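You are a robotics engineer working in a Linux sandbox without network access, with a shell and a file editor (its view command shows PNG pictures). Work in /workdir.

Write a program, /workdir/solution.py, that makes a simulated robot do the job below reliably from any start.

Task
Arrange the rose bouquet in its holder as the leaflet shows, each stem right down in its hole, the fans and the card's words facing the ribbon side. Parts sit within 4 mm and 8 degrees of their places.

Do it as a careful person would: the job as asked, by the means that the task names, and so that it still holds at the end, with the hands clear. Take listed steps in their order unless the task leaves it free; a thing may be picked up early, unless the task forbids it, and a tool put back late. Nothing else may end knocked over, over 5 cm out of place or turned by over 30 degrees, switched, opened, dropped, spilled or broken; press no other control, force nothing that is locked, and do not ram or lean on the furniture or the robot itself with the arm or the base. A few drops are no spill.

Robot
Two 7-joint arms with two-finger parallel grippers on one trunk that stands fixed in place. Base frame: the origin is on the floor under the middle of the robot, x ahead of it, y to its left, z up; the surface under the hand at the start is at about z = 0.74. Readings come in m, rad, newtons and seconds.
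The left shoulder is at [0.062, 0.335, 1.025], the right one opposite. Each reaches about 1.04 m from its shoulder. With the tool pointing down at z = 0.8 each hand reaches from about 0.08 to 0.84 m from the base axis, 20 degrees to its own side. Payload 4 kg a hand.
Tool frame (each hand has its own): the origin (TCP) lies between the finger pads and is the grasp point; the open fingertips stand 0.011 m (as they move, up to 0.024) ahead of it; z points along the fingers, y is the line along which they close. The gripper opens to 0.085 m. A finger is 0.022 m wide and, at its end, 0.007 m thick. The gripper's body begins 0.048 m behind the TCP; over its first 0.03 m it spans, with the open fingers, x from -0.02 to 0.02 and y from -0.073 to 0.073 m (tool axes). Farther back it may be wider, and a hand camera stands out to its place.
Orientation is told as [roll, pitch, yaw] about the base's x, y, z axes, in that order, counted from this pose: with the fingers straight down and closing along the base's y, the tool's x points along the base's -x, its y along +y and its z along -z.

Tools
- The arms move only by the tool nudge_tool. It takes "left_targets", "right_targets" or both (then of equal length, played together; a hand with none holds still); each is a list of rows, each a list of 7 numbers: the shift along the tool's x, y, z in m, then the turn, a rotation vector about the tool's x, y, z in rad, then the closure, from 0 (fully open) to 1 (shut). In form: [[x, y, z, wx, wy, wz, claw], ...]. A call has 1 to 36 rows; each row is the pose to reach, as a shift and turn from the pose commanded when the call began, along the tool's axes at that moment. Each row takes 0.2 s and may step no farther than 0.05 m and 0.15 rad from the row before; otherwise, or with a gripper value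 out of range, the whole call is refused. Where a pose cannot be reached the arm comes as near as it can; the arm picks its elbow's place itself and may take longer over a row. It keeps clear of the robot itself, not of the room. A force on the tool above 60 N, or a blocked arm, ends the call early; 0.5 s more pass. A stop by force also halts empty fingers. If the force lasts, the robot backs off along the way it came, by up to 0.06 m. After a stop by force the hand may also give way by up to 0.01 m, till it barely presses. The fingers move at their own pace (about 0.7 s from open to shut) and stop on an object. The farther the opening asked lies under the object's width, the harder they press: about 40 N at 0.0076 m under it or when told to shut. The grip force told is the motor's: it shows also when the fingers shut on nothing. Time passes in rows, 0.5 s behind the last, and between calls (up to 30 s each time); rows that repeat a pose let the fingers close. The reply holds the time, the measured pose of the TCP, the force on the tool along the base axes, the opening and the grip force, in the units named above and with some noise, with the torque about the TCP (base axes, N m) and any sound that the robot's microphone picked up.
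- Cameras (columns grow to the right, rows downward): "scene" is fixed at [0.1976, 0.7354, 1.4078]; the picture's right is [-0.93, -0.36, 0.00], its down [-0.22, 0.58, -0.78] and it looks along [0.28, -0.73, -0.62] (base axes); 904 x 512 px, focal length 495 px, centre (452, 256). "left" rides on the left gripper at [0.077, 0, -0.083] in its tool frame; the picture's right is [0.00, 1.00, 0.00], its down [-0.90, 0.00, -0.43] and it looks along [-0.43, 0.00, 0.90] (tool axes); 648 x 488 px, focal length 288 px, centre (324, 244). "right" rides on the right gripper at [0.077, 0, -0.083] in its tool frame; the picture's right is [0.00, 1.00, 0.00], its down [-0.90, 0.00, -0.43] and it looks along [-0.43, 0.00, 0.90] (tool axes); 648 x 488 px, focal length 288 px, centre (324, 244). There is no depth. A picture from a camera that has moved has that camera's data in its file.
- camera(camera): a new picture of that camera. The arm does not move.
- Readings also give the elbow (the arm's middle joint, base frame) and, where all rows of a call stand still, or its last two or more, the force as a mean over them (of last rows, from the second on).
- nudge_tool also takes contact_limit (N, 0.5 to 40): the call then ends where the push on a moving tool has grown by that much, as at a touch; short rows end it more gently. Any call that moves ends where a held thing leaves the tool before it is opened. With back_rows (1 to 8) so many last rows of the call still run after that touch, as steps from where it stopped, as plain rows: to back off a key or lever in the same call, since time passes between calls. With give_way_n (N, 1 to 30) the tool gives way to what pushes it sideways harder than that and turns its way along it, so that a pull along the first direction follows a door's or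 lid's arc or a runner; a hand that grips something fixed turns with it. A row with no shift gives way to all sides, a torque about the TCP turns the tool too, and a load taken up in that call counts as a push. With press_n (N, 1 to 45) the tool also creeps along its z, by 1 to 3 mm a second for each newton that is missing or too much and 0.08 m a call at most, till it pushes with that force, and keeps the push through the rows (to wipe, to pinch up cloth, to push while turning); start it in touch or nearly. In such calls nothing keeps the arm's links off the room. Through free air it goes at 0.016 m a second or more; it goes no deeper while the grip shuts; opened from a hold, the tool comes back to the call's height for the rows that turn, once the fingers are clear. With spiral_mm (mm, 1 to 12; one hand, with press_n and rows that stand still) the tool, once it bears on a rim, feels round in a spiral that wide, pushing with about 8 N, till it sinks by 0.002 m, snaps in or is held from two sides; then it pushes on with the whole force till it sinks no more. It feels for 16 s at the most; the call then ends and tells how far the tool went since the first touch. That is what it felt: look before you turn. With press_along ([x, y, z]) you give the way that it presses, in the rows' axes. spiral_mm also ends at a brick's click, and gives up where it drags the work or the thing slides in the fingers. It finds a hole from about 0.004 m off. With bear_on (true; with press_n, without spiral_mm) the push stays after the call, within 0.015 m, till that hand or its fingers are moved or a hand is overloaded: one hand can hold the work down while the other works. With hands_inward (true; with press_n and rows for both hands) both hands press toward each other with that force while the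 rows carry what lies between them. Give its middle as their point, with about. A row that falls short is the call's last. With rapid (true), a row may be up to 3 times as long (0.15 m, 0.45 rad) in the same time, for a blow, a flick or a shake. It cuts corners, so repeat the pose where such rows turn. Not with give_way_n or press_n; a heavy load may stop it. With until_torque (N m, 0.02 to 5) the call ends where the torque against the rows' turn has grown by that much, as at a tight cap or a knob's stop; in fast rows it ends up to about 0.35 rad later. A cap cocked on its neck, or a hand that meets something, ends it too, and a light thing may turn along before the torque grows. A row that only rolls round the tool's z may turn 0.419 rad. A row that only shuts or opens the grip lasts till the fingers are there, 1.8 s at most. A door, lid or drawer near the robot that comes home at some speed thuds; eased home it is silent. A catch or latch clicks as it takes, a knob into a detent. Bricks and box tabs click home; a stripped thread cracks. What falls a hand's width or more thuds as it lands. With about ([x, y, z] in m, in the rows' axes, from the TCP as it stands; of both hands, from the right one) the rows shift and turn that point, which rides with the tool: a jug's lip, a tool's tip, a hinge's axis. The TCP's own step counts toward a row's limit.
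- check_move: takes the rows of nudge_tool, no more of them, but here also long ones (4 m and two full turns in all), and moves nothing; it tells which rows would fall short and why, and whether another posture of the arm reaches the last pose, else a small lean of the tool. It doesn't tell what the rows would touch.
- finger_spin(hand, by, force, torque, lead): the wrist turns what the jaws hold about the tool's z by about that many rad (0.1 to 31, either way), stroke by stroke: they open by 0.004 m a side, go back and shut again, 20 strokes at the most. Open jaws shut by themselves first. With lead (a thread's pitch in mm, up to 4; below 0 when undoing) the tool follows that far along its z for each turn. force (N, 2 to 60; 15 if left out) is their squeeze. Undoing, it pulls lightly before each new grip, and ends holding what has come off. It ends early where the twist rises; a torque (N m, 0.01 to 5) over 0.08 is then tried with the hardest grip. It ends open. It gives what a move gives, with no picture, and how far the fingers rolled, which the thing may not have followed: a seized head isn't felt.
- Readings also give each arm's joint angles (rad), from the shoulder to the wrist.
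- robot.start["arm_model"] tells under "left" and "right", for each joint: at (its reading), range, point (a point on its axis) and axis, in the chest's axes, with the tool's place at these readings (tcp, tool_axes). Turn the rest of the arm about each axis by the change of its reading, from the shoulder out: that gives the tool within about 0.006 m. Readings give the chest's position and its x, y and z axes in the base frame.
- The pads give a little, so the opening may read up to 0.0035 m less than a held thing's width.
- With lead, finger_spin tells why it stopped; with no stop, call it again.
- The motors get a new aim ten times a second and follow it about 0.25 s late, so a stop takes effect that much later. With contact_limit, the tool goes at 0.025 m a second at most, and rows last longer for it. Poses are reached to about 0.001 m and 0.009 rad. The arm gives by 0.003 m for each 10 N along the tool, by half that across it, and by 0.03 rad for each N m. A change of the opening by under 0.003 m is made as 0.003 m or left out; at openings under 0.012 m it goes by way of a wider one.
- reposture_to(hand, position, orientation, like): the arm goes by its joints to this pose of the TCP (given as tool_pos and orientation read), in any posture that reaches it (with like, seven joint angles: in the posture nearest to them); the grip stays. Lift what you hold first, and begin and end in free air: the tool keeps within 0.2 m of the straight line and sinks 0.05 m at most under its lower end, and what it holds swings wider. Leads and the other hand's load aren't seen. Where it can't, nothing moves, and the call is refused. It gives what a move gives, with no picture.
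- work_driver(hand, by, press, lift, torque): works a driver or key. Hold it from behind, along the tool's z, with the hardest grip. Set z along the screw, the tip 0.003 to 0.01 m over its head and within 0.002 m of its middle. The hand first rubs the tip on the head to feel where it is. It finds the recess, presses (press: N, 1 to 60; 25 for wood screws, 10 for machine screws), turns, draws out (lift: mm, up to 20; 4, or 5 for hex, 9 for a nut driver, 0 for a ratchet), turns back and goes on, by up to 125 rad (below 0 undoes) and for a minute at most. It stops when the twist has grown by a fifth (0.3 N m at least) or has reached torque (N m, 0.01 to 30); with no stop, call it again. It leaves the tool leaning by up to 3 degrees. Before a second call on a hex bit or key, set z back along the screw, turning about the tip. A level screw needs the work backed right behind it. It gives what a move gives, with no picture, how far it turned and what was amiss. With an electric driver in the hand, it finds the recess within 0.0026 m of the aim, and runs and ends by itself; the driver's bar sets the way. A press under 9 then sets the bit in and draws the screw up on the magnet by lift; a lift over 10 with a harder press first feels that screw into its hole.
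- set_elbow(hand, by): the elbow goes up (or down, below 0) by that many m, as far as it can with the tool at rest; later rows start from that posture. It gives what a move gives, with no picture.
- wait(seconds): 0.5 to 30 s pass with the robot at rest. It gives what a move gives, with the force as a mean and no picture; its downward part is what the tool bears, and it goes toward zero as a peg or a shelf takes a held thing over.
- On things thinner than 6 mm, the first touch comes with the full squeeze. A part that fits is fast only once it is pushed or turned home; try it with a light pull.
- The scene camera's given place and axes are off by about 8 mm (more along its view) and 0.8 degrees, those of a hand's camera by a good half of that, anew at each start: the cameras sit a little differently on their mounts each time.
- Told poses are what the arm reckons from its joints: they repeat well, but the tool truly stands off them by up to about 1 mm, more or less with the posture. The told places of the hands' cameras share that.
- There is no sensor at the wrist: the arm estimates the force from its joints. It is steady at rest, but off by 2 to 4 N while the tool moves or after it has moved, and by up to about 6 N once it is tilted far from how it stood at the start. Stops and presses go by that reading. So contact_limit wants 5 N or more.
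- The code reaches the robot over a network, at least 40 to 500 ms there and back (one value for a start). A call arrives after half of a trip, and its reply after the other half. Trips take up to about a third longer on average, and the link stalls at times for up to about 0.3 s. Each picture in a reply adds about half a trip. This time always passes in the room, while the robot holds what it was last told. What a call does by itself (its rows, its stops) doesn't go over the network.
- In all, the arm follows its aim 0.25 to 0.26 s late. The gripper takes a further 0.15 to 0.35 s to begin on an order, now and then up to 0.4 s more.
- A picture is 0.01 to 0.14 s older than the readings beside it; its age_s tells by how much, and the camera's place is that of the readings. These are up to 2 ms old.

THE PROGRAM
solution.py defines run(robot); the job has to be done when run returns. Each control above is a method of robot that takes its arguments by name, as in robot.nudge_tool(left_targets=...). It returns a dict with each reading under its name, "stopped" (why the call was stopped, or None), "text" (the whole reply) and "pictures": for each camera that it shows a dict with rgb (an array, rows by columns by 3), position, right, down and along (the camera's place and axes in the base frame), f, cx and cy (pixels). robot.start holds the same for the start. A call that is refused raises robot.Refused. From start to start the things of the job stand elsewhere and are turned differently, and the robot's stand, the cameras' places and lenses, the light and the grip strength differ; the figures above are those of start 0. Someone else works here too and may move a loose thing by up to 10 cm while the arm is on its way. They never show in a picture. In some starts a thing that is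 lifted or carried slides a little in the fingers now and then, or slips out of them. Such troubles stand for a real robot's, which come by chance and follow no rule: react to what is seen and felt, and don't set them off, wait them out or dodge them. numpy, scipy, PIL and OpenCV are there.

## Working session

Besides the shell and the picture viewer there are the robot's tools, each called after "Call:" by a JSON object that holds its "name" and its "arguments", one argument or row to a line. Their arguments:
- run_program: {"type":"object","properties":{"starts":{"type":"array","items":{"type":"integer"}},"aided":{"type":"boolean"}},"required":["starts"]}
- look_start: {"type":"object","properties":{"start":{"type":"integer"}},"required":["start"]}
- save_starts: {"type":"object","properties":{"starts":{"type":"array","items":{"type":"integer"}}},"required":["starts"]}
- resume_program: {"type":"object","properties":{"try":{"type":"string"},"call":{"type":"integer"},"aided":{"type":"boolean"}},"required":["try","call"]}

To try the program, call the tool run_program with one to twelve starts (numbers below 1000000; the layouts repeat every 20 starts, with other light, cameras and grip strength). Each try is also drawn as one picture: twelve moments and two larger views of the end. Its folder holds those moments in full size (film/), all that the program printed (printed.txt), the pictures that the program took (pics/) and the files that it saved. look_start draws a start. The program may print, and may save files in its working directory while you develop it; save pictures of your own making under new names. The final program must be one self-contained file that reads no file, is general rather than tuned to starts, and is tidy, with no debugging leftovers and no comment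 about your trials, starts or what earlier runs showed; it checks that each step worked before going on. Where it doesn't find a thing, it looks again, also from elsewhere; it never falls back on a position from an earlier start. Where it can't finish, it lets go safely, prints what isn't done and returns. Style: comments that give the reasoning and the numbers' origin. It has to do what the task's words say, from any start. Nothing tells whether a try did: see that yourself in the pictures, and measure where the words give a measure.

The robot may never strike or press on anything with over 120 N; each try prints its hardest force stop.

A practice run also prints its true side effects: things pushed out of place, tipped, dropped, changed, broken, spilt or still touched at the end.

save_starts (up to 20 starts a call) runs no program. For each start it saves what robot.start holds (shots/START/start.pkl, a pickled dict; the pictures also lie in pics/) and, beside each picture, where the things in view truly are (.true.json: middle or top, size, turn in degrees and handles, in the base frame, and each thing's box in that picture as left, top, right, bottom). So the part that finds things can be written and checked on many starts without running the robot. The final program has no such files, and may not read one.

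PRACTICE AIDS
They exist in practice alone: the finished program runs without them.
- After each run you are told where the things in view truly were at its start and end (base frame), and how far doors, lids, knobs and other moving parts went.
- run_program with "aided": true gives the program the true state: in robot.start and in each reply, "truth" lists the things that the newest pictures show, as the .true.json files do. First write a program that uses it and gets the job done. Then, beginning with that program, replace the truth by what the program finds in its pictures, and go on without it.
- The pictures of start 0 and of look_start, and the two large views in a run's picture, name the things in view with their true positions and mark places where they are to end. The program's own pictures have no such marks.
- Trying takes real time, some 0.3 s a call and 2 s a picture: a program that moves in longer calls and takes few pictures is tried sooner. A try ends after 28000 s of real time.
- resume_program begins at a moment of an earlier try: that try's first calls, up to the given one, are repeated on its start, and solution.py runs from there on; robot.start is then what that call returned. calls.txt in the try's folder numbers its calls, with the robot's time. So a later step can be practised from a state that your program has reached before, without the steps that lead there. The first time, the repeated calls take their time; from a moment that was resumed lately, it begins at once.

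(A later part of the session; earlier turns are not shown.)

```bash
cd /workdir && sed -n 300,560p src/e_survey.py
```

```text
        spots = (spots[:, None] * [1, 1, 0] + lattice([-0.01, 0.01], [-0.01, 0.01], TABLE)).reshape(-1, 3)
        return self.find_level(HOLDER, spots, np.arange(0, 360, 6) * DEG, 4)

    def find_card(self, holes):
        """The card, standing in one of these holes. It may lean by the play in its hole."""
        leans = [0 * Z] + [0.045 * heading(azimuth) for azimuth in np.arange(6) * np.pi / 3]
        axes = (turn(leans)[:, None] @ turn(np.outer(np.arange(-180, 0, 10) * DEG, Z))).reshape(-1, 3, 3)
        places = pose(holes[:, None], axes)
        ratings = np.array([self.rate(CARD.marks, 2, row) for row in places])
        return self.best_of([replace(self.refine(CARD, places[n, np.argmax(ratings[n])], 0, [0.02, 0.02, 0.08], about=0 * Z), standing=True)
                             for n in np.argsort(ratings.max(1))[-4:]])

    def find_fan(self):
        """A fan that stands. Both its sides look alike; the one toward the robot is taken as its front."""
        spots = self.peaks("crimson", BOARD + 0.16, 3, 0.009, 300)
        found = self.find_level(FAN, spots - 0.16 * Z, np.arange(-180, 0, 10) * DEG, 2.5, 16)
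        return found and replace(self.refine(FAN, found.place, [0.002, 0.002, 0], 0.03), standing=True)

    def find_fallen(self, kind):
        """The card or a fan, lying on the table or across other things: its sheet is as level as its stick allows."""
        spots = self.peaks(kind.marks[0].colour, np.arange(0.743, 0.86, 0.009), 3, 0.015, 14)
        axes = np.array([frame(way, np.cross(Z, way)) for way in sphere(700) if abs(way[2]) < 0.8])
        coarse, fits = [replace(mark, points=mark.points[::2]) for mark in kind.marks], []
        for spot in spots:
            places = pose(spot - axes @ kind.middle, axes)
            ratings = self.rate(coarse, 3, places) - 20 * (places[:, 2, 3] < TABLE - 0.012)
            fits.append(self.refine(kind, places[np.argmax(ratings)], 0.008, 0.08))
        found = self.best_of(fits)
        found = found and self.refine(kind, self.refine(kind, found.place, 0.004, 0.06).place, 0.001, 0.02)
        # Much that is white or red could pass for the sheet, but has no gold in the right place.
        return found if found and self.agreement(kind.marks[1:], found.place) > 0.25 else None

    def find_heads(self, kind, count, holes):
        """Rose heads of a colour. Each one is taken out of the evidence before the next is sought."""
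        colour = kind.marks[0].colour
        ball = [Mark(colour, 1, sphere(40) * 0.0165 + kind.middle), Mark(colour, 0.3, sphere(8) * 0.007 + kind.middle)]
        heads = []
        for _ in range(count):
            places = pose(self.peaks(colour, np.arange(0.758, 0.92, 0.009), 5, 0.014, 10) - kind.middle)
            best = places[np.argsort(self.rate(ball, 2, places))[-3:]] if len(places) else []
            head = self.best_of([self.refine(kind, place, 0.004, 0, ball) for place in best], ball)
            if not head or head.score < 0.1:
                break
            heads.append(self.stood(head, holes) or head)
            # Where the light is strong, a pink head looks white.
            self.explain([Solid.rod(0.0195, 0.078, 0.110).at(head.place)], {colour, "white"}, 0)
        return heads

    def find_stems(self, heads, middles):
        """Gives each head its stem. The clearest comes first, so that it can be explained before the next."""
        def guess(head):
            return self.pointing(head, head.kind.marks[1:3], middles[length(middles - head.middle) > 0.001])

        for head in sorted(heads, key=lambda head: -guess(head)[1]):
            yield guess(head)[0]

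    def find_sprig(self, holes, heads):
        fits = []
        for spot in self.peaks("sage", np.arange(0.755, 0.95, 0.009), 3, 0.025, 5):
            fit = self.refit(self.pointing(Thing(EUCALYPTUS, pose(spot - EUCALYPTUS.middle)), EUCALYPTUS.marks, heads)[0])
            fits.append(self.stood(fit, holes) if abs(fit.axis[2]) > 0.95 else fit)       # it can be upright only in a hole
        fits = [fit for fit in fits if fit and fit.score > 0]
        return max(fits, default=None, key=lambda fit: self.rate(EUCALYPTUS.marks, 1, fit.place[None]) * fit.score
                   - (not fit.standing) * self.oddness(EUCALYPTUS, fit.place[None], heads))

    def find_upright_strip(self, kind, holes):
        """A strip by the row of holes in its top."""
        own, best, found = np.array(STRIP_HOLES[kind]), 1.5, None
        for (a, b), (first, second) in itertools.product(itertools.combinations(holes, 2), itertools.combinations(own, 2)):
            if abs(second - first - length(b - a)) < 0.002:
                gaps = length((a + np.outer(own - first, unit(b - a)))[:, None] - holes)
                met = gaps.min(1) < 0.004
                along, middle = np.polyfit(own[met], holes[gaps.argmin(1)[met]], 1)
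                place = pose(middle, frame(Z - along * along[2], along))
                # A part of a longer row has holes where this strip would have none.
                on_it = (np.abs(carry(inverse(place), holes)) < [0.115, 0.005, 0.005]).all(1).sum()
                score = self.agreement(kind.marks, place)
                merit = 2 * met.sum() - on_it + 6 * (score - 0.8)
                if merit > best and middle[2] - kind.size > TABLE - 0.005:
                    best, found = merit, Thing(kind, place, score)
        return found

    def find_toppled_strip(self, kind, known):
        """A strip by its outline: near a known pose or level on any face if that fits, or else leaning on something."""
        centre, half = kind.solids[0].place[:3, 3], kind.solids[0].half
        spots = self.peaks("green", np.arange(0.762, 0.86, 0.012), 7, 0.012, 30)
        if not len(spots):
            return None
        fits, yaws = [], spun(np.arange(0, 180, 8) * DEG)
        coarse = [replace(mark, points=mark.points[::4]) for mark in kind.marks]
        for up, height in zip(np.eye(3), half):
            places = pose(np.array([[*spot[:2], ground + height] for spot in spots for ground in (TABLE, BOARD)]))
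            places = (places[:, None] @ yaws @ pose(axes=frame(up).T) @ pose(-centre)).reshape(-1, 4, 4)
            fits.append(self.refine(kind, places[np.argmax(self.rate(coarse, 3, places))], [0.008, 0.008, 0.002], [0, 0, 0.06], about=centre))
        leaning = (pose(spots[:4])[:, None] @ pose(axes=Rotation.random(800, 0).as_matrix()) @ pose(-centre)).reshape(-1, 4, 4)
        starts = [fit.place for fit in fits] + list(leaning[np.argsort(self.rate(coarse, 3, leaning))[-3:]])
        level = self.best_of(fits)
        free = [self.refine(kind, self.refine(kind, place, 0.008, 0.15, about=centre).place, 0.002, 0.04, about=centre) for place in starts]
        free = self.best_of([fit for fit in free if clearance(fit.solids()[0].skin(0.02)[None], self.firm)[0] > -0.006])
        kept = self.best_of([self.refine(kind, place, 0.001, 0.01, about=centre) for place in known])
        fit = max([(fit.score + odds, fit) for fit, odds in ((kept, 0.05), (level, 0), (free, -0.05)) if fit], key=lambda pair: pair[0])[1]
        # Its top is the face that shows holes; if none does, it is the lowest one.
        rolls = np.arange(0, 2 * np.pi, np.pi / 2 if half[1] == half[2] else np.pi)
        places = fit.place @ pose(centre, turn(np.outer(rolls, X))) @ pose(-centre)
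        votes = -1.5 * places[:, 2, 2]
        for view in self.views:
            holes, dots = view.project(carry(places, np.outer(STRIP_HOLES[kind], X))), dark_dots(view)
            facing = np.einsum("ni,ni->n", unit(view.eye - places[:, :3, 3]), places[:, :3, 2]) > 0.1
            votes += facing * (length(holes[:, :, None] - dots).min(2, initial=99) < 6).sum(1)
        return replace(fit, place=places[np.argmax(votes)])

    def words_in_front(self, card):
        """Above zero if the card's words are on the side that this pose takes for its front, below
        zero if they are on the other. They vary the brightness by a tenth and more; its back is blank."""
        points, vote = carry(card, lattice(np.linspace(-0.018, 0.018, 24), 0, np.linspace(0.129, 0.151, 14))), 0
        for view in self.views:
            facing = unit(points.mean(0) - view.eye) @ card[:3, 1]
            if abs(facing) > 0.25 and view.sees(points.mean(0), []):
                grey = cv2.remap(view.rgb[..., 1], view.project(points[None].astype(np.float32)), None, cv2.INTER_LINEAR)
                vote += facing * np.clip(grey.std() / (grey.mean() + 1) - 0.05, -0.04, 0.04)
        return vote

    def find_held(self, kind, hold, grip):
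        """The pose of a held part from its bare stem, in maps of change that are placed in the tool's frame.

        The arms disagree by up to 3 mm on where the hand is. That shifts the stem to the same side
        in all pictures, whereas its true offset turns with the wrist; so both are found together.
        """
        gripped = grip.place[2, 3] + grip.place[2, 2] * (fingertip(grip.width) - 0.011)
        seen = min(kind.bare - 0.006, gripped - 0.012, 0.08)
        marks = [Mark("change", 1, sleeve(0, 0.005, seen, 6)), Mark("change", -0.6, sleeve(0.006, 0.002, seen - 0.005, 6)),
                 Mark("change", 0.2, sleeve(0, 0.001, 0.006, 1)), Mark("change", -0.2, sleeve(0, -0.006, -0.001, 1))]
        if kind is FAN:
            marks += [Mark("crimson", 0.5, sleeve(0, 0.044, 0.054, 2)), Mark("crimson", -0.5, sleeve(0, 0.032, 0.042, 2))]
        pivot = carry(hold, gripped * Z)      # it can only have pivoted in the grip
        places = pose(pivot, turn(lattice(np.arange(-12, 13, 1.5), np.arange(-45, 46, 1.5), 0) * DEG)) @ shifted(hold, -pivot)
        middle, fits = self.views[0].middle, []
        aside = unit(np.subtract(*self.views[0].project(np.outer([0, 0.1], Z))))[::-1] * [1, -1]
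        for pixels in range(-6, 7):
            for view in self.views:
                view.middle = middle + pixels * aside
            best = places[np.argmax(self.rate(marks[:2], 2, places))]
            slides = best @ pose(np.outer(np.arange(-0.02, 0.02, 0.002), Z))
            best = slides[np.argmax(self.rate(marks, 1, slides))]
            for shift, twist in ((0.0015, 0.03), (0.0005, 0.01)):
                best = self.refine(kind, best, shift, twist, marks, seen / 2 * Z).place
            # All pictures but one must show the stem end at the same point.
            before, beyond = (self.sample("change", 0.7, carry(best[None], sleeve(0, *span, 1))).mean((1, 2)) > 0
                              for span in ((0.003, 0.009), (-0.009, -0.003)))
            score = self.agreement(marks[:1], best) * ((before & ~beyond).sum() >= len(self.views) - 1)
            # The stem tells nothing of the turn about itself; the pads set that.
            fits.append((self.rate(marks, 1, best[None])[0], Thing(kind, pose(best[:3, 3], frame(best[:3, 2], hold[:3, 0])), score)))
        return max(fits, key=lambda fit: fit[0])[1]

    def holes(self):
        """The places of the dark dots on green that three or more pictures agree on."""
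        rays = []
        for view, maps in zip(self.views, self.maps):
            dots = dark_dots(view)
            round_about = cv2.blur(maps["green"], (13, 13))[dots[:, 1].astype(int), dots[:, 0].astype(int)]
            rays.append(view.rays(dots[round_about > 200]))
        eyes, guesses = np.array([view.eye for view in self.views]), [np.zeros((0, 3))]
        for i, k in itertools.combinations(range(len(eyes)), 2):
            a, b = np.repeat(rays[i], len(rays[k]), 0), np.tile(rays[k], (len(rays[i]), 1))
            normal = np.cross(a, b)
            reach = (np.cross(eyes[k] - eyes[i], b) * normal).sum(1) / np.maximum(length(normal), 0.01) ** 2
            points = eyes[i] + a * reach[:, None]
            meet = (np.abs(unit(normal) @ (eyes[k] - eyes[i])) < 0.003) & (length(normal) > 0.2)
            guesses.append(points[meet & (points[:, 2] > TABLE) & (points[:, 2] < 0.9)])
        guesses, found = np.vstack(guesses), []
        while len(guesses):
            misses = [np.c_[length(np.cross((guesses - eye)[:, None], ways)), np.ones(len(guesses))]
                      for eye, ways in zip(eyes, rays)]
            support = np.maximum(1 - (np.array([miss.min(1) for miss in misses]) / 0.004) ** 2, 0)
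            best = np.argmax(support.sum(0))
            if support[:, best].sum() < 2.3:
                break
            seen = [(n, np.argmin(misses[n][best])) for n in np.flatnonzero(support[:, best])]
            found.append(meeting_point([eyes[n] for n, _ in seen], [rays[n][m] for n, m in seen]))
            for n, m in seen:
                rays[n] = np.delete(rays[n], m, 0)
            guesses = guesses[support.sum(0) >= 2.3]
        return np.reshape(found, (-1, 3))


def held_strip_pitch(view, hold):
    """How far a held strip has pivoted, from the way the two edges of its top run together. None if
    they don't run along the pads: an edge can get lost against another strip."""
    light = np.log(cv2.GaussianBlur(view.rgb, (0, 0), 1).astype(np.float32) + 12)
    ends = view.project(carry(hold, np.outer([-0.092, 0.092], X)))
    rows, edges = np.linspace(*np.clip(ends[:, 1], 0, 420), 130).astype(int), []
    for side in (-1, 1):
        columns = int(view.middle[0]) + side * np.arange(12, 150)
        steps = length(np.gradient(light[rows][:, columns], axis=1))
        first = np.argmax(steps > 0.07, 1)[:, None]
        weights = steps ** 2 * (np.abs(np.arange(len(columns)) - first - 1) <= 3) + 1e-9
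        edge = weights @ columns / weights.sum(1)
        misses = np.abs(np.polyval(siegelslopes(edge, rows), rows) - edge)
        on_line = misses <= max(1, np.median(misses))
        ends = np.polyval(np.polyfit(rows[on_line], edge[on_line], 1), rows[[0, -1]])
        edges.append(view.rays(np.column_stack([ends, rows[[0, -1]]])))
    axis = unit(np.cross(np.cross(*edges[0]), np.cross(*edges[1])))
    if abs(axis[1]) > 0.01:
        return None
    return np.arctan(np.cross(hold[:3, 0], axis)[1] / (hold[:3, 0] @ axis))


def find_held_strip(view, kind, hold):
    """The pose of a held strip from its holes and edges, in a picture of the holding hand that is
    placed in the tool's frame. The strip can only have slid and pivoted between the pads."""
    holes, dots, pitch = np.outer(STRIP_HOLES[kind], X), dark_dots(view, 25), held_strip_pitch(view, hold)
    likely, spread = ([0, 0, 0], [0.01, 0.01, 0.15]) if pitch is None else ([0, 0, pitch], [0.01, 0.01, 0.03])

    def misses(moves):
        """Each hole's distance from the nearest dot in pixels, and how unlikely the move is."""
        places = pose(moves[..., :1] * X + moves[..., 1:2] * Z, turn(moves[..., 2:] * Y)) @ hold
        gaps = length(view.project(carry(places, holes))[..., None, :] - dots).min(-1, initial=8)
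        return np.concatenate([gaps, (moves - likely) / spread], -1), places

    moves = lattice(np.arange(-0.02, 0.0201, 0.001), np.arange(-0.016, 0.0121, 0.001), np.arange(-30, 31, 2) * DEG)
    best = moves[np.argmin(length(misses(moves)[0]))]
    gaps, place = misses(least_squares(lambda move: misses(move)[0], best, x_scale=[0.001, 0.001, 0.02]).x)
    return Thing(kind, place, float((gaps[:len(holes)] < 5).sum() >= 2))


def likeness(before, after, mask):
    """How alike two pictures are within a mask, up to 1. They may be 8 pixels apart: 3 mm at the fingers."""
    greys = [np.log(view.rgb.sum(2, dtype=np.float32) + 30) for view in (before, after)]
    first, second = (cv2.GaussianBlur(grey, (0, 0), 1.5) - cv2.GaussianBlur(grey, (0, 0), 5) for grey in greys)
    inner = np.s_[8:-8, 8:-8]
    return np.nanmax(cv2.matchTemplate(second, first[inner], cv2.TM_CCORR_NORMED, mask=mask[inner].astype(np.float32)))


def meeting_point(eyes, rays):
    """The point nearest to all these sight lines."""
    across = np.eye(3) - np.einsum("ni,nj->nij", rays, rays)
    return np.linalg.lstsq(across.sum(0), np.einsum("nij,nj->i", across, eyes), rcond=None)[0]


def dark_dots(view, largest=15):
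    """The centres of dark spots that are lighter on all sides and under so many pixels across: holes."""
    grey = view.rgb[..., 1].astype(np.float32) + 4
    core = cv2.GaussianBlur(grey, (0, 0), 1.2)
    ground = cv2.morphologyEx(cv2.GaussianBlur(grey, (0, 0), 0.8), cv2.MORPH_CLOSE,
                              cv2.getStructuringElement(cv2.MORPH_ELLIPSE, (largest, largest)))
    depth = 1 - core / ground
    labels, _ = ndimage.label(depth > 0.5 * np.maximum(cv2.dilate(depth, np.ones((9, 9))), 0.3))
    dots = []
    for number, (rows, columns) in enumerate(ndimage.find_objects(labels), 1):
        inside = min(rows.start, columns.start) > 3 and rows.stop < len(grey) - 3 and columns.stop < grey.shape[1] - 3
        high, wide = rows.stop - rows.start, columns.stop - columns.start
        if not inside or min(high, wide) < 2 or max(high, wide) > min(largest - 1, 2.5 * min(high, wide)):
            continue
        window = np.s_[rows.start - 2:rows.stop + 2, columns.start - 2:columns.stop + 2]
        peak = depth[window][labels[window] == number].max()
        if peak > 0.25 and np.isin(labels[window], (0, number)).all():
            row, column = ndimage.center_of_mass(np.maximum(depth[window] - 0.3 * peak, 0))
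            dots.append([columns.start - 2 + column, rows.start - 2 + row])
    return np.reshape(dots, (-1, 2))
```

```bash
cd /workdir && cat src/f_scene.py; cat rp.py crop.py
```

```text
# ----------------------------------------------------------------------------------------------
# What is known to be where
# ----------------------------------------------------------------------------------------------

SHOULDERS = Solid.box((-0.3, 0.14), (-0.42, 0.42), (0.5, 1.1))
# Until the table has been seen, all of it is taken as occupied up to the height of the fans, and
# its far side up to that of the leaflet; beyond that come the walls.
UNSEEN = [Solid.box((0.15, 1.5), (-1.5, 1.5), (0.5, TABLE)), Solid.box((0.2, 1.1), (-0.7, 0.7), (TABLE, 0.97)),
          Solid.box((0.7, 1.1), (-0.7, 0.7), (TABLE, 1.02)), Solid.box((1.02, 1.5), (-1.5, 1.5), (0.5, 2.5)),
          Solid.box((-0.5, 1.5), (-1.5, -0.63), (0.5, 2.5))]


class Scene:
    def __init__(self):
        self.table = self.leaflet = self.rack = self.holder = None
        self.slots = arrangement()
        self.loose = []        # the parts that are neither in their slots nor in a hand
        self.stands = []

    def parts(self):
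        return self.loose + [slot.part for slot in self.slots if slot.part]

    def open_slots(self):
        return [slot for slot in self.slots if not slot.part]

    def next_slots(self, kind=None):
        """The open slots of the earliest step, or of the earliest that needs this kind of part."""
        slots = [slot for slot in self.open_slots() if kind in (None, slot.kind)]
        return [slot for slot in slots if slot.step == slots[0].step]

    def open_holes(self):
        return [slot for slot in self.open_slots() if slot.depth and (not slot.foam or slot.foam.part)]

    def solids(self, *without):
        if not self.holder:
            return [SHOULDERS] + UNSEEN
        things = [self.table, self.leaflet, self.rack, self.holder] + self.parts()
        return [SHOULDERS] + self.stands + [solid for thing in things if thing not in without for solid in thing.solids()]

    def base(self, slot):
        return self.rack if slot.in_rack else self.holder

    def missing(self):
        """How many parts of each kind are neither in their slots nor surely known to lie somewhere."""
        return (collections.Counter(slot.kind for slot in self.open_slots())
                - collections.Counter(part.kind for part in self.loose if part.certain))

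    def goal(self, slot):
        """The pose of the slot's part when it is right down."""
        return self.base(slot).place @ pose(slot.mouth - slot.depth * Z)

    def heads(self, without=None):
        return [part.middle for part in self.loose if part.kind in ROSES and part.certain and part is not without]

    def find_furniture(self, views):
        """Finds the table, the leaflet, the rack and the holder, or follows them if they are known."""
        survey = Survey(views)
        table = self.table or survey.find_table()
        survey.confine(table)
        leaflet = survey.find_leaflet()
        if self.holder:
            self.leaflet = leaflet if leaflet.score > 0.3 else self.leaflet
            survey.explain_leaflet(self.leaflet)
            self.follow(survey, self.rack)
            self.follow(survey, self.holder)
            return
        survey.explain_leaflet(leaflet)
        rack, holder = survey.find_rack(), survey.find_holder()
        for kind, thing in zip((TABLE_TOP, LEAFLET, RACK, HOLDER), (table, leaflet, rack, holder)):
            if not thing or thing.score < 0.2:
                raise Setback(f"the {kind.name} is not to be seen")
        self.table, self.leaflet, self.rack, self.holder = table, leaflet, rack, holder

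    def survey(self, views):
        survey = Survey(views, firm=self.solids(*[part for part in self.parts() if part.kind not in STRIPS]))
        survey.confine(self.table)
        survey.explain_leaflet(self.leaflet)
        return survey

    # ---- the holder and the rack

    def put(self, base, place):
        """Takes note that the holder or the rack stands here, with all that stands in it."""
        floor = base.solids()[-1]
        for part in self.parts():
            if part.standing and floor.distance(np.r_[part.place[:2, 3], TABLE]) < 0.015:
                part.place = place @ inverse(base.place) @ part.place
        base.place = place

    def looks(self, base):
        """The holder is taken as one thing with the strips that are in it."""
        strips = [slot for slot in self.slots if slot.part and slot.kind in STRIPS and base is self.holder]
        edges = lattice(np.linspace(-0.1, 0.1, 9), [-0.019, 0.019], 0)
        return replace(base.kind, marks=base.kind.marks + [Mark("green", 0.5, slot.mouth + edges) for slot in strips])

    def follow(self, survey, base):
        """Looks whether the holder or the rack fits the pictures much better somewhere else, and returns whether it does."""
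        looks, place = self.looks(base), base.place
        steps, yaw = np.arange(-0.12, 0.125, 0.012), np.arctan2(place[1, 0], place[0, 0])
        here = survey.refine(looks, place, [0.002, 0.002, 0], [0, 0, 0.01])
        if here.score > 0.25 and length(here.middle - base.middle) < 0.005:
            return False
        found = survey.find_level(looks, place[:3, 3] + lattice(steps, steps, 0), yaw + np.arange(-42, 43, 6) * DEG, 4)
        corners = lattice([-0.1, 0.1], [-0.07, 0.07], 0)
        moved = found.score > max(0.25, survey.agreement(looks.marks, place) + 0.15) and \
            length(carry(found.place, corners) - carry(place, corners)).max() > 0.005
        if moved:
            self.put(base, found.place)
        return moved

    def parking(self, part):
        """The holes of the rack that have nothing near them, as slots for this part."""
        kind, others = part.kind, [solid for other in self.loose for solid in other.solids()]
        rooms = clearance(carry(self.rack.place, RACK_HOLES)[:, None] + np.outer([0.03, 0.06, 0.1], Z), others)
        return [Slot(0, f"{kind.name} in the rack", kind, hole + RACK_DEPTH * Z, RACK_DEPTH, in_rack=True) for hole in RACK_HOLES[rooms > 0.03]]

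    def measure_holes(self, survey):
        """Sets the holder by its sockets, and each open hole by its dark dot. Returns the slots that were seen."""
        self.put(self.holder, survey.refine(self.looks(self.holder), self.holder.place, [0.002, 0.002, 0], [0, 0, 0.01]).place)
        dots, found = [dark_dots(view) for view in survey.views], {}
        for slot in self.open_holes():
            mouth = carry(self.holder.place, slot.mouth)
            spots = [view.on_level(pixels, mouth[2]) for view, pixels in zip(survey.views, dots) if len(pixels)]
            spots = np.reshape([some[np.argmin(length(some - mouth))] for some in spots], (-1, 3))
            spots = spots[length(spots - mouth) < 0.006]
            if len(spots):
                agreeing = length(spots - np.median(spots, 0)) < 0.0015
                if agreeing.any():
                    found[slot] = spots[agreeing].mean(0)
        sockets = [spot for slot, spot in found.items() if slot.kind is FAN]
        if len(sockets) == 2:
            axes = frame(Z, sockets[1] - sockets[0])
            self.put(self.holder, pose(np.mean(sockets, 0) - axes @ SOCKETS.mean(0), axes))
        for slot, spot in found.items():
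            slot.mouth = carry(inverse(self.holder.place), spot)
        return list(found)

    def fills(self, part, slot):
        """Whether the part is in this slot, by the task's measures. A flower may lean by the play in its hole."""
        off = inverse(self.goal(slot)) @ part.place
        facing = (off @ spun(np.array(part.kind.turns)))[:, 0, 0].max()
        return (part.kind is slot.kind and (part.standing or not slot.depth) and length(off[:3, 3]) < 0.004
                and off[2, 2] > np.cos(12 * DEG) and (facing > np.cos(8 * DEG) or part.kind not in SHEETS + STRIPS))

    def check_slot(self, survey, slot, seen):
        """Whether the slot's part is to be seen in its place, or None if it is hidden."""
        part = slot.part
        if part.kind in STRIPS:
            holes = [other for other in self.slots if other.foam is slot]
            return any(hole.part for hole in holes) or sum(hole in seen for hole in holes) >= 2
        own = survey.of(part, self.solids(part))
        facing = [abs(unit(view.eye - part.middle) @ part.place[:3, 1]) for view in own.views]
        if not own.views or part.kind in SHEETS and max(facing) < 0.3:
            return None
        fit = own.refit(part)
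        if fit.score < 0.1 or part.kind is CARD and own.words_in_front(fit.place) < -0.01:
            return False
        part.place = fit.place
        return True

    # ---- the loose parts

    def still_there(self, part, view):
        """Whether a picture from close by shows anything but bare wood where the part is thought to be.
        Its colour can't be asked for: the hand's shadow may turn it black."""
        return Survey([view]).rate(part.kind.marks[:1], 1, part.place[None])[0] > -0.45

    def take_stock(self, survey, wanted, kinds=None):
        """Fits the wanted ones of the loose parts anew, and seeks those that are missing or in doubt: all,
        or those of these kinds. Each part that is settled is taken out of the evidence for the next."""
        holes = survey.holes() if any(slot.kind in STRIPS for slot in self.open_slots()) else None
        survey.explain(self.holder.solids()[:-1 if self.slots[2].part else None], HOLDER.colours)
        for part in self.parts():
            if part.certain and part not in wanted:
                survey.explain(part.solids(), part.kind.colours, 1)
        for part in sorted(wanted, key=lambda part: (not part.standing, part.kind in ROSES, -part.score)):
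            own = survey.of(part, self.solids(part))
            if len(own.views) > 1 and part.kind in STRIPS:
                part.score = 0
            elif len(own.views) > 1:
                fit = own.refit(part, self.heads(part))
                if fit.certain:
                    part.place, part.score = fit.place, fit.score
                elif fit.score < 0.1 or not part.standing:      # one in a hole may just show poorly
                    part.score = fit.score
            if part.certain:
                survey.explain(part.solids(), part.kind.colours, 0)
        missing = collections.Counter(kind for kind in self.missing().elements() if not kinds or kind in kinds)
        if missing:
            self.seek(survey, missing, holes)
        for part in self.loose:
            if part.kind is CARD and survey.words_in_front(part.place) < 0:
                part.place = part.place @ spun(np.pi)
        for slot in self.open_slots():
            slot.part = next((part for part in self.loose if part.certain and self.fills(part, slot)), None)
            self.loose = [part for part in self.loose if part is not slot.part]

    def seek(self, survey, missing, foam_holes):
        """The large things come first, since they could pass for the small ones and not the other way round."""
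        holes = np.vstack([carry(self.rack.place, RACK_HOLES)] + [self.goal(slot)[:3, 3] for slot in self.open_holes()])

        def take(part, faint=False):
            """Lists a find in place of the nearest doubted part of its kind. A faint one is listed as in doubt."""
            own = part and survey.of(part, [])
            if not part or len(own.views) < 2:
                return False
            part.score = own.verdict(part.kind, part.kind.marks, part.place)
            old = min((old for old in self.loose if old.kind is part.kind and not old.certain),
                      key=lambda old: length(old.middle - part.middle), default=None)
            if part.certain or faint and not old and part.score > part.kind.sure / 2:
                part.laid = old.laid if old else 0
                self.loose = [other for other in self.loose if other is not old] + [part]
                missing[part.kind] -= 1
                survey.explain(part.solids(), part.kind.colours, 2 if part.standing or part.kind in SHEETS else 0)
                survey.firm += part.solids() if part.kind in STRIPS else []
                if part.kind is FAN and part.standing:
                    self.stands.append(FAN_STAND.at(part.place))
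            return part.certain

        for kind in STRIPS[::-1]:
            if missing[kind] > 0:
                known = [solid for part in self.parts() if part.kind in STRIPS and part.certain for solid in part.solids()]
                take(survey.find_upright_strip(kind, foam_holes[clearance(foam_holes[:, None], known) > 0.006]))
        for kind in STRIPS[::-1]:
            if missing[kind] > 0:
                take(survey.find_toppled_strip(kind, [part.place for part in self.loose if part.kind is kind]))
        for kind in [FAN] * missing[FAN] + [CARD] * missing[CARD]:
            upright = survey.find_fan() if kind is FAN else survey.find_card(holes)
            # One that lies is sought only when the roses are known, some of which could pass for it.
            plain = upright and upright.score > 0.75 or any(missing[other] > 0 for other in ROSES)
            take(upright if plain else survey.best_of([upright, survey.find_fallen(kind)]))
        draft = survey.draft()
        heads = [head for kind in ROSES if missing[kind] > 0 for head in draft.find_heads(kind, missing[kind], holes)]
        middles = np.reshape(self.heads() + [head.middle for head in heads], (-1, 3))
        for rose in heads:
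            if rose.standing:
                take(rose)
        for rose in survey.find_stems([head for head in heads if not head.standing], middles):
            take(rose, faint=True)
        for _ in range(missing[EUCALYPTUS]):
            take(survey.find_sprig(holes, middles))
from t7 import *
class Run:
    def __init__(s,name):
        s.name=name; s.k=int(name.split('start')[1]); s.L=stream(f'/workdir/runs/{name}/log.pkl'); s.snaps={l['call']:l for l in s.L if l['what']=='snap'}
        s.byn={l['n']:l for l in s.snaps.values()}
        s.files=[f for f in sorted(glob.glob(f'/workdir/runs/{name}/pics/*.png')) if not f.split('/')[-1].startswith('000')]
        s.files.sort(key=lambda f:int(f.split('/')[-1].split('_')[0]))
        s.c=Cell(FakeRobot(s.k))
        for l in s.snaps.values(): a=getattr(s.c,l['side']); a.mount,a.cast=l['mount'],l['cast']
    def view(s,l):
        v=View(dict(l['pic'],rgb=cv2.imread(s.files[l['n']-1])[...,::-1].copy()),getattr(s.c,l['side']),[Solid(*p) for p in l['parts']]); v.call=l['call']; v.n=l['n']; v.snap=l; return v
    def views(s,calls): return [s.view(s.snaps[c]) for c in calls]
    def get(s,what,call): return next(l for l in s.L if l['what']==what and l['call']>=call)
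    def all(s,what): return [l for l in s.L if l['what']==what]
    def of(s,l): return [s.view(s.byn[n]) for n in l['views']]
    def cell(s,l):
        """the cell in the state of this dump"""
        st=l['state']; sc=s.c.scene=Scene(); f=lambda t: t and Thing(KINDS[t[0]],t[1].copy(),*t[2:])
        sc.table,sc.leaflet,sc.rack,sc.holder=map(f,st['furn']); sc.loose=[f(t) for t in st['loose']]; sc.stands=[Solid(p,FAN_STAND.half) for p in st['stands']]
        for slot,(m,t) in zip(sc.slots,st['slots']): slot.mouth,slot.part=m.copy(),f(t)
        sn=s.snaps[max(c for c in s.snaps if c<=l['call'])]
        for a in (s.c.left,s.c.right): setq(a,sn['q'][a.side])
        s.truth=sn['truth']
        return s.c
def show(ims,n=3,s=1,f='tmp/a.png'):
    ims=[cv2.resize(i,None,fx=s,fy=s,interpolation=cv2.INTER_AREA if s<1 else cv2.INTER_CUBIC) for i in ims]; ims+=[ims[0]*0]*(-len(ims)%n)
    cv2.imwrite('/workdir/'+f,np.vstack([np.hstack(ims[i:i+n]) for i in range(0,len(ims),n)]))
def desc(t): return f'{t.kind.name[:6]}@{t.middle.round(3)} t{np.arccos(min(1,t.axis[2]))/DEG:.0f} s{t.score:.2f}'
from ev import *
def crops(V,p,half=50,s=2,n=5,things=(),extra=None,most=10):
    ims=[]
    for k,v in sorted(enumerate(V),key=lambda kv:length(kv[1].eye-p)):
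        if v.sees(np.array(p,float),[]) and len(ims)<most:
            u=np.round(v.project(np.array(p,float))).astype(int)
            im=draw(v,things,s) if extra is None else cv2.resize(extra(k,v),None,fx=s,fy=s)
            im=cv2.copyMakeBorder(im,*[half*s]*4,cv2.BORDER_CONSTANT); im=im[u[1]*s:(u[1]+2*half)*s,u[0]*s:(u[0]+2*half)*s].copy()
            cv2.putText(im,str(k),(2,12),0,0.45,(0,255,255)); ims.append(im)
    return ims+[ims[0]*0]*(-len(ims)%n)
```

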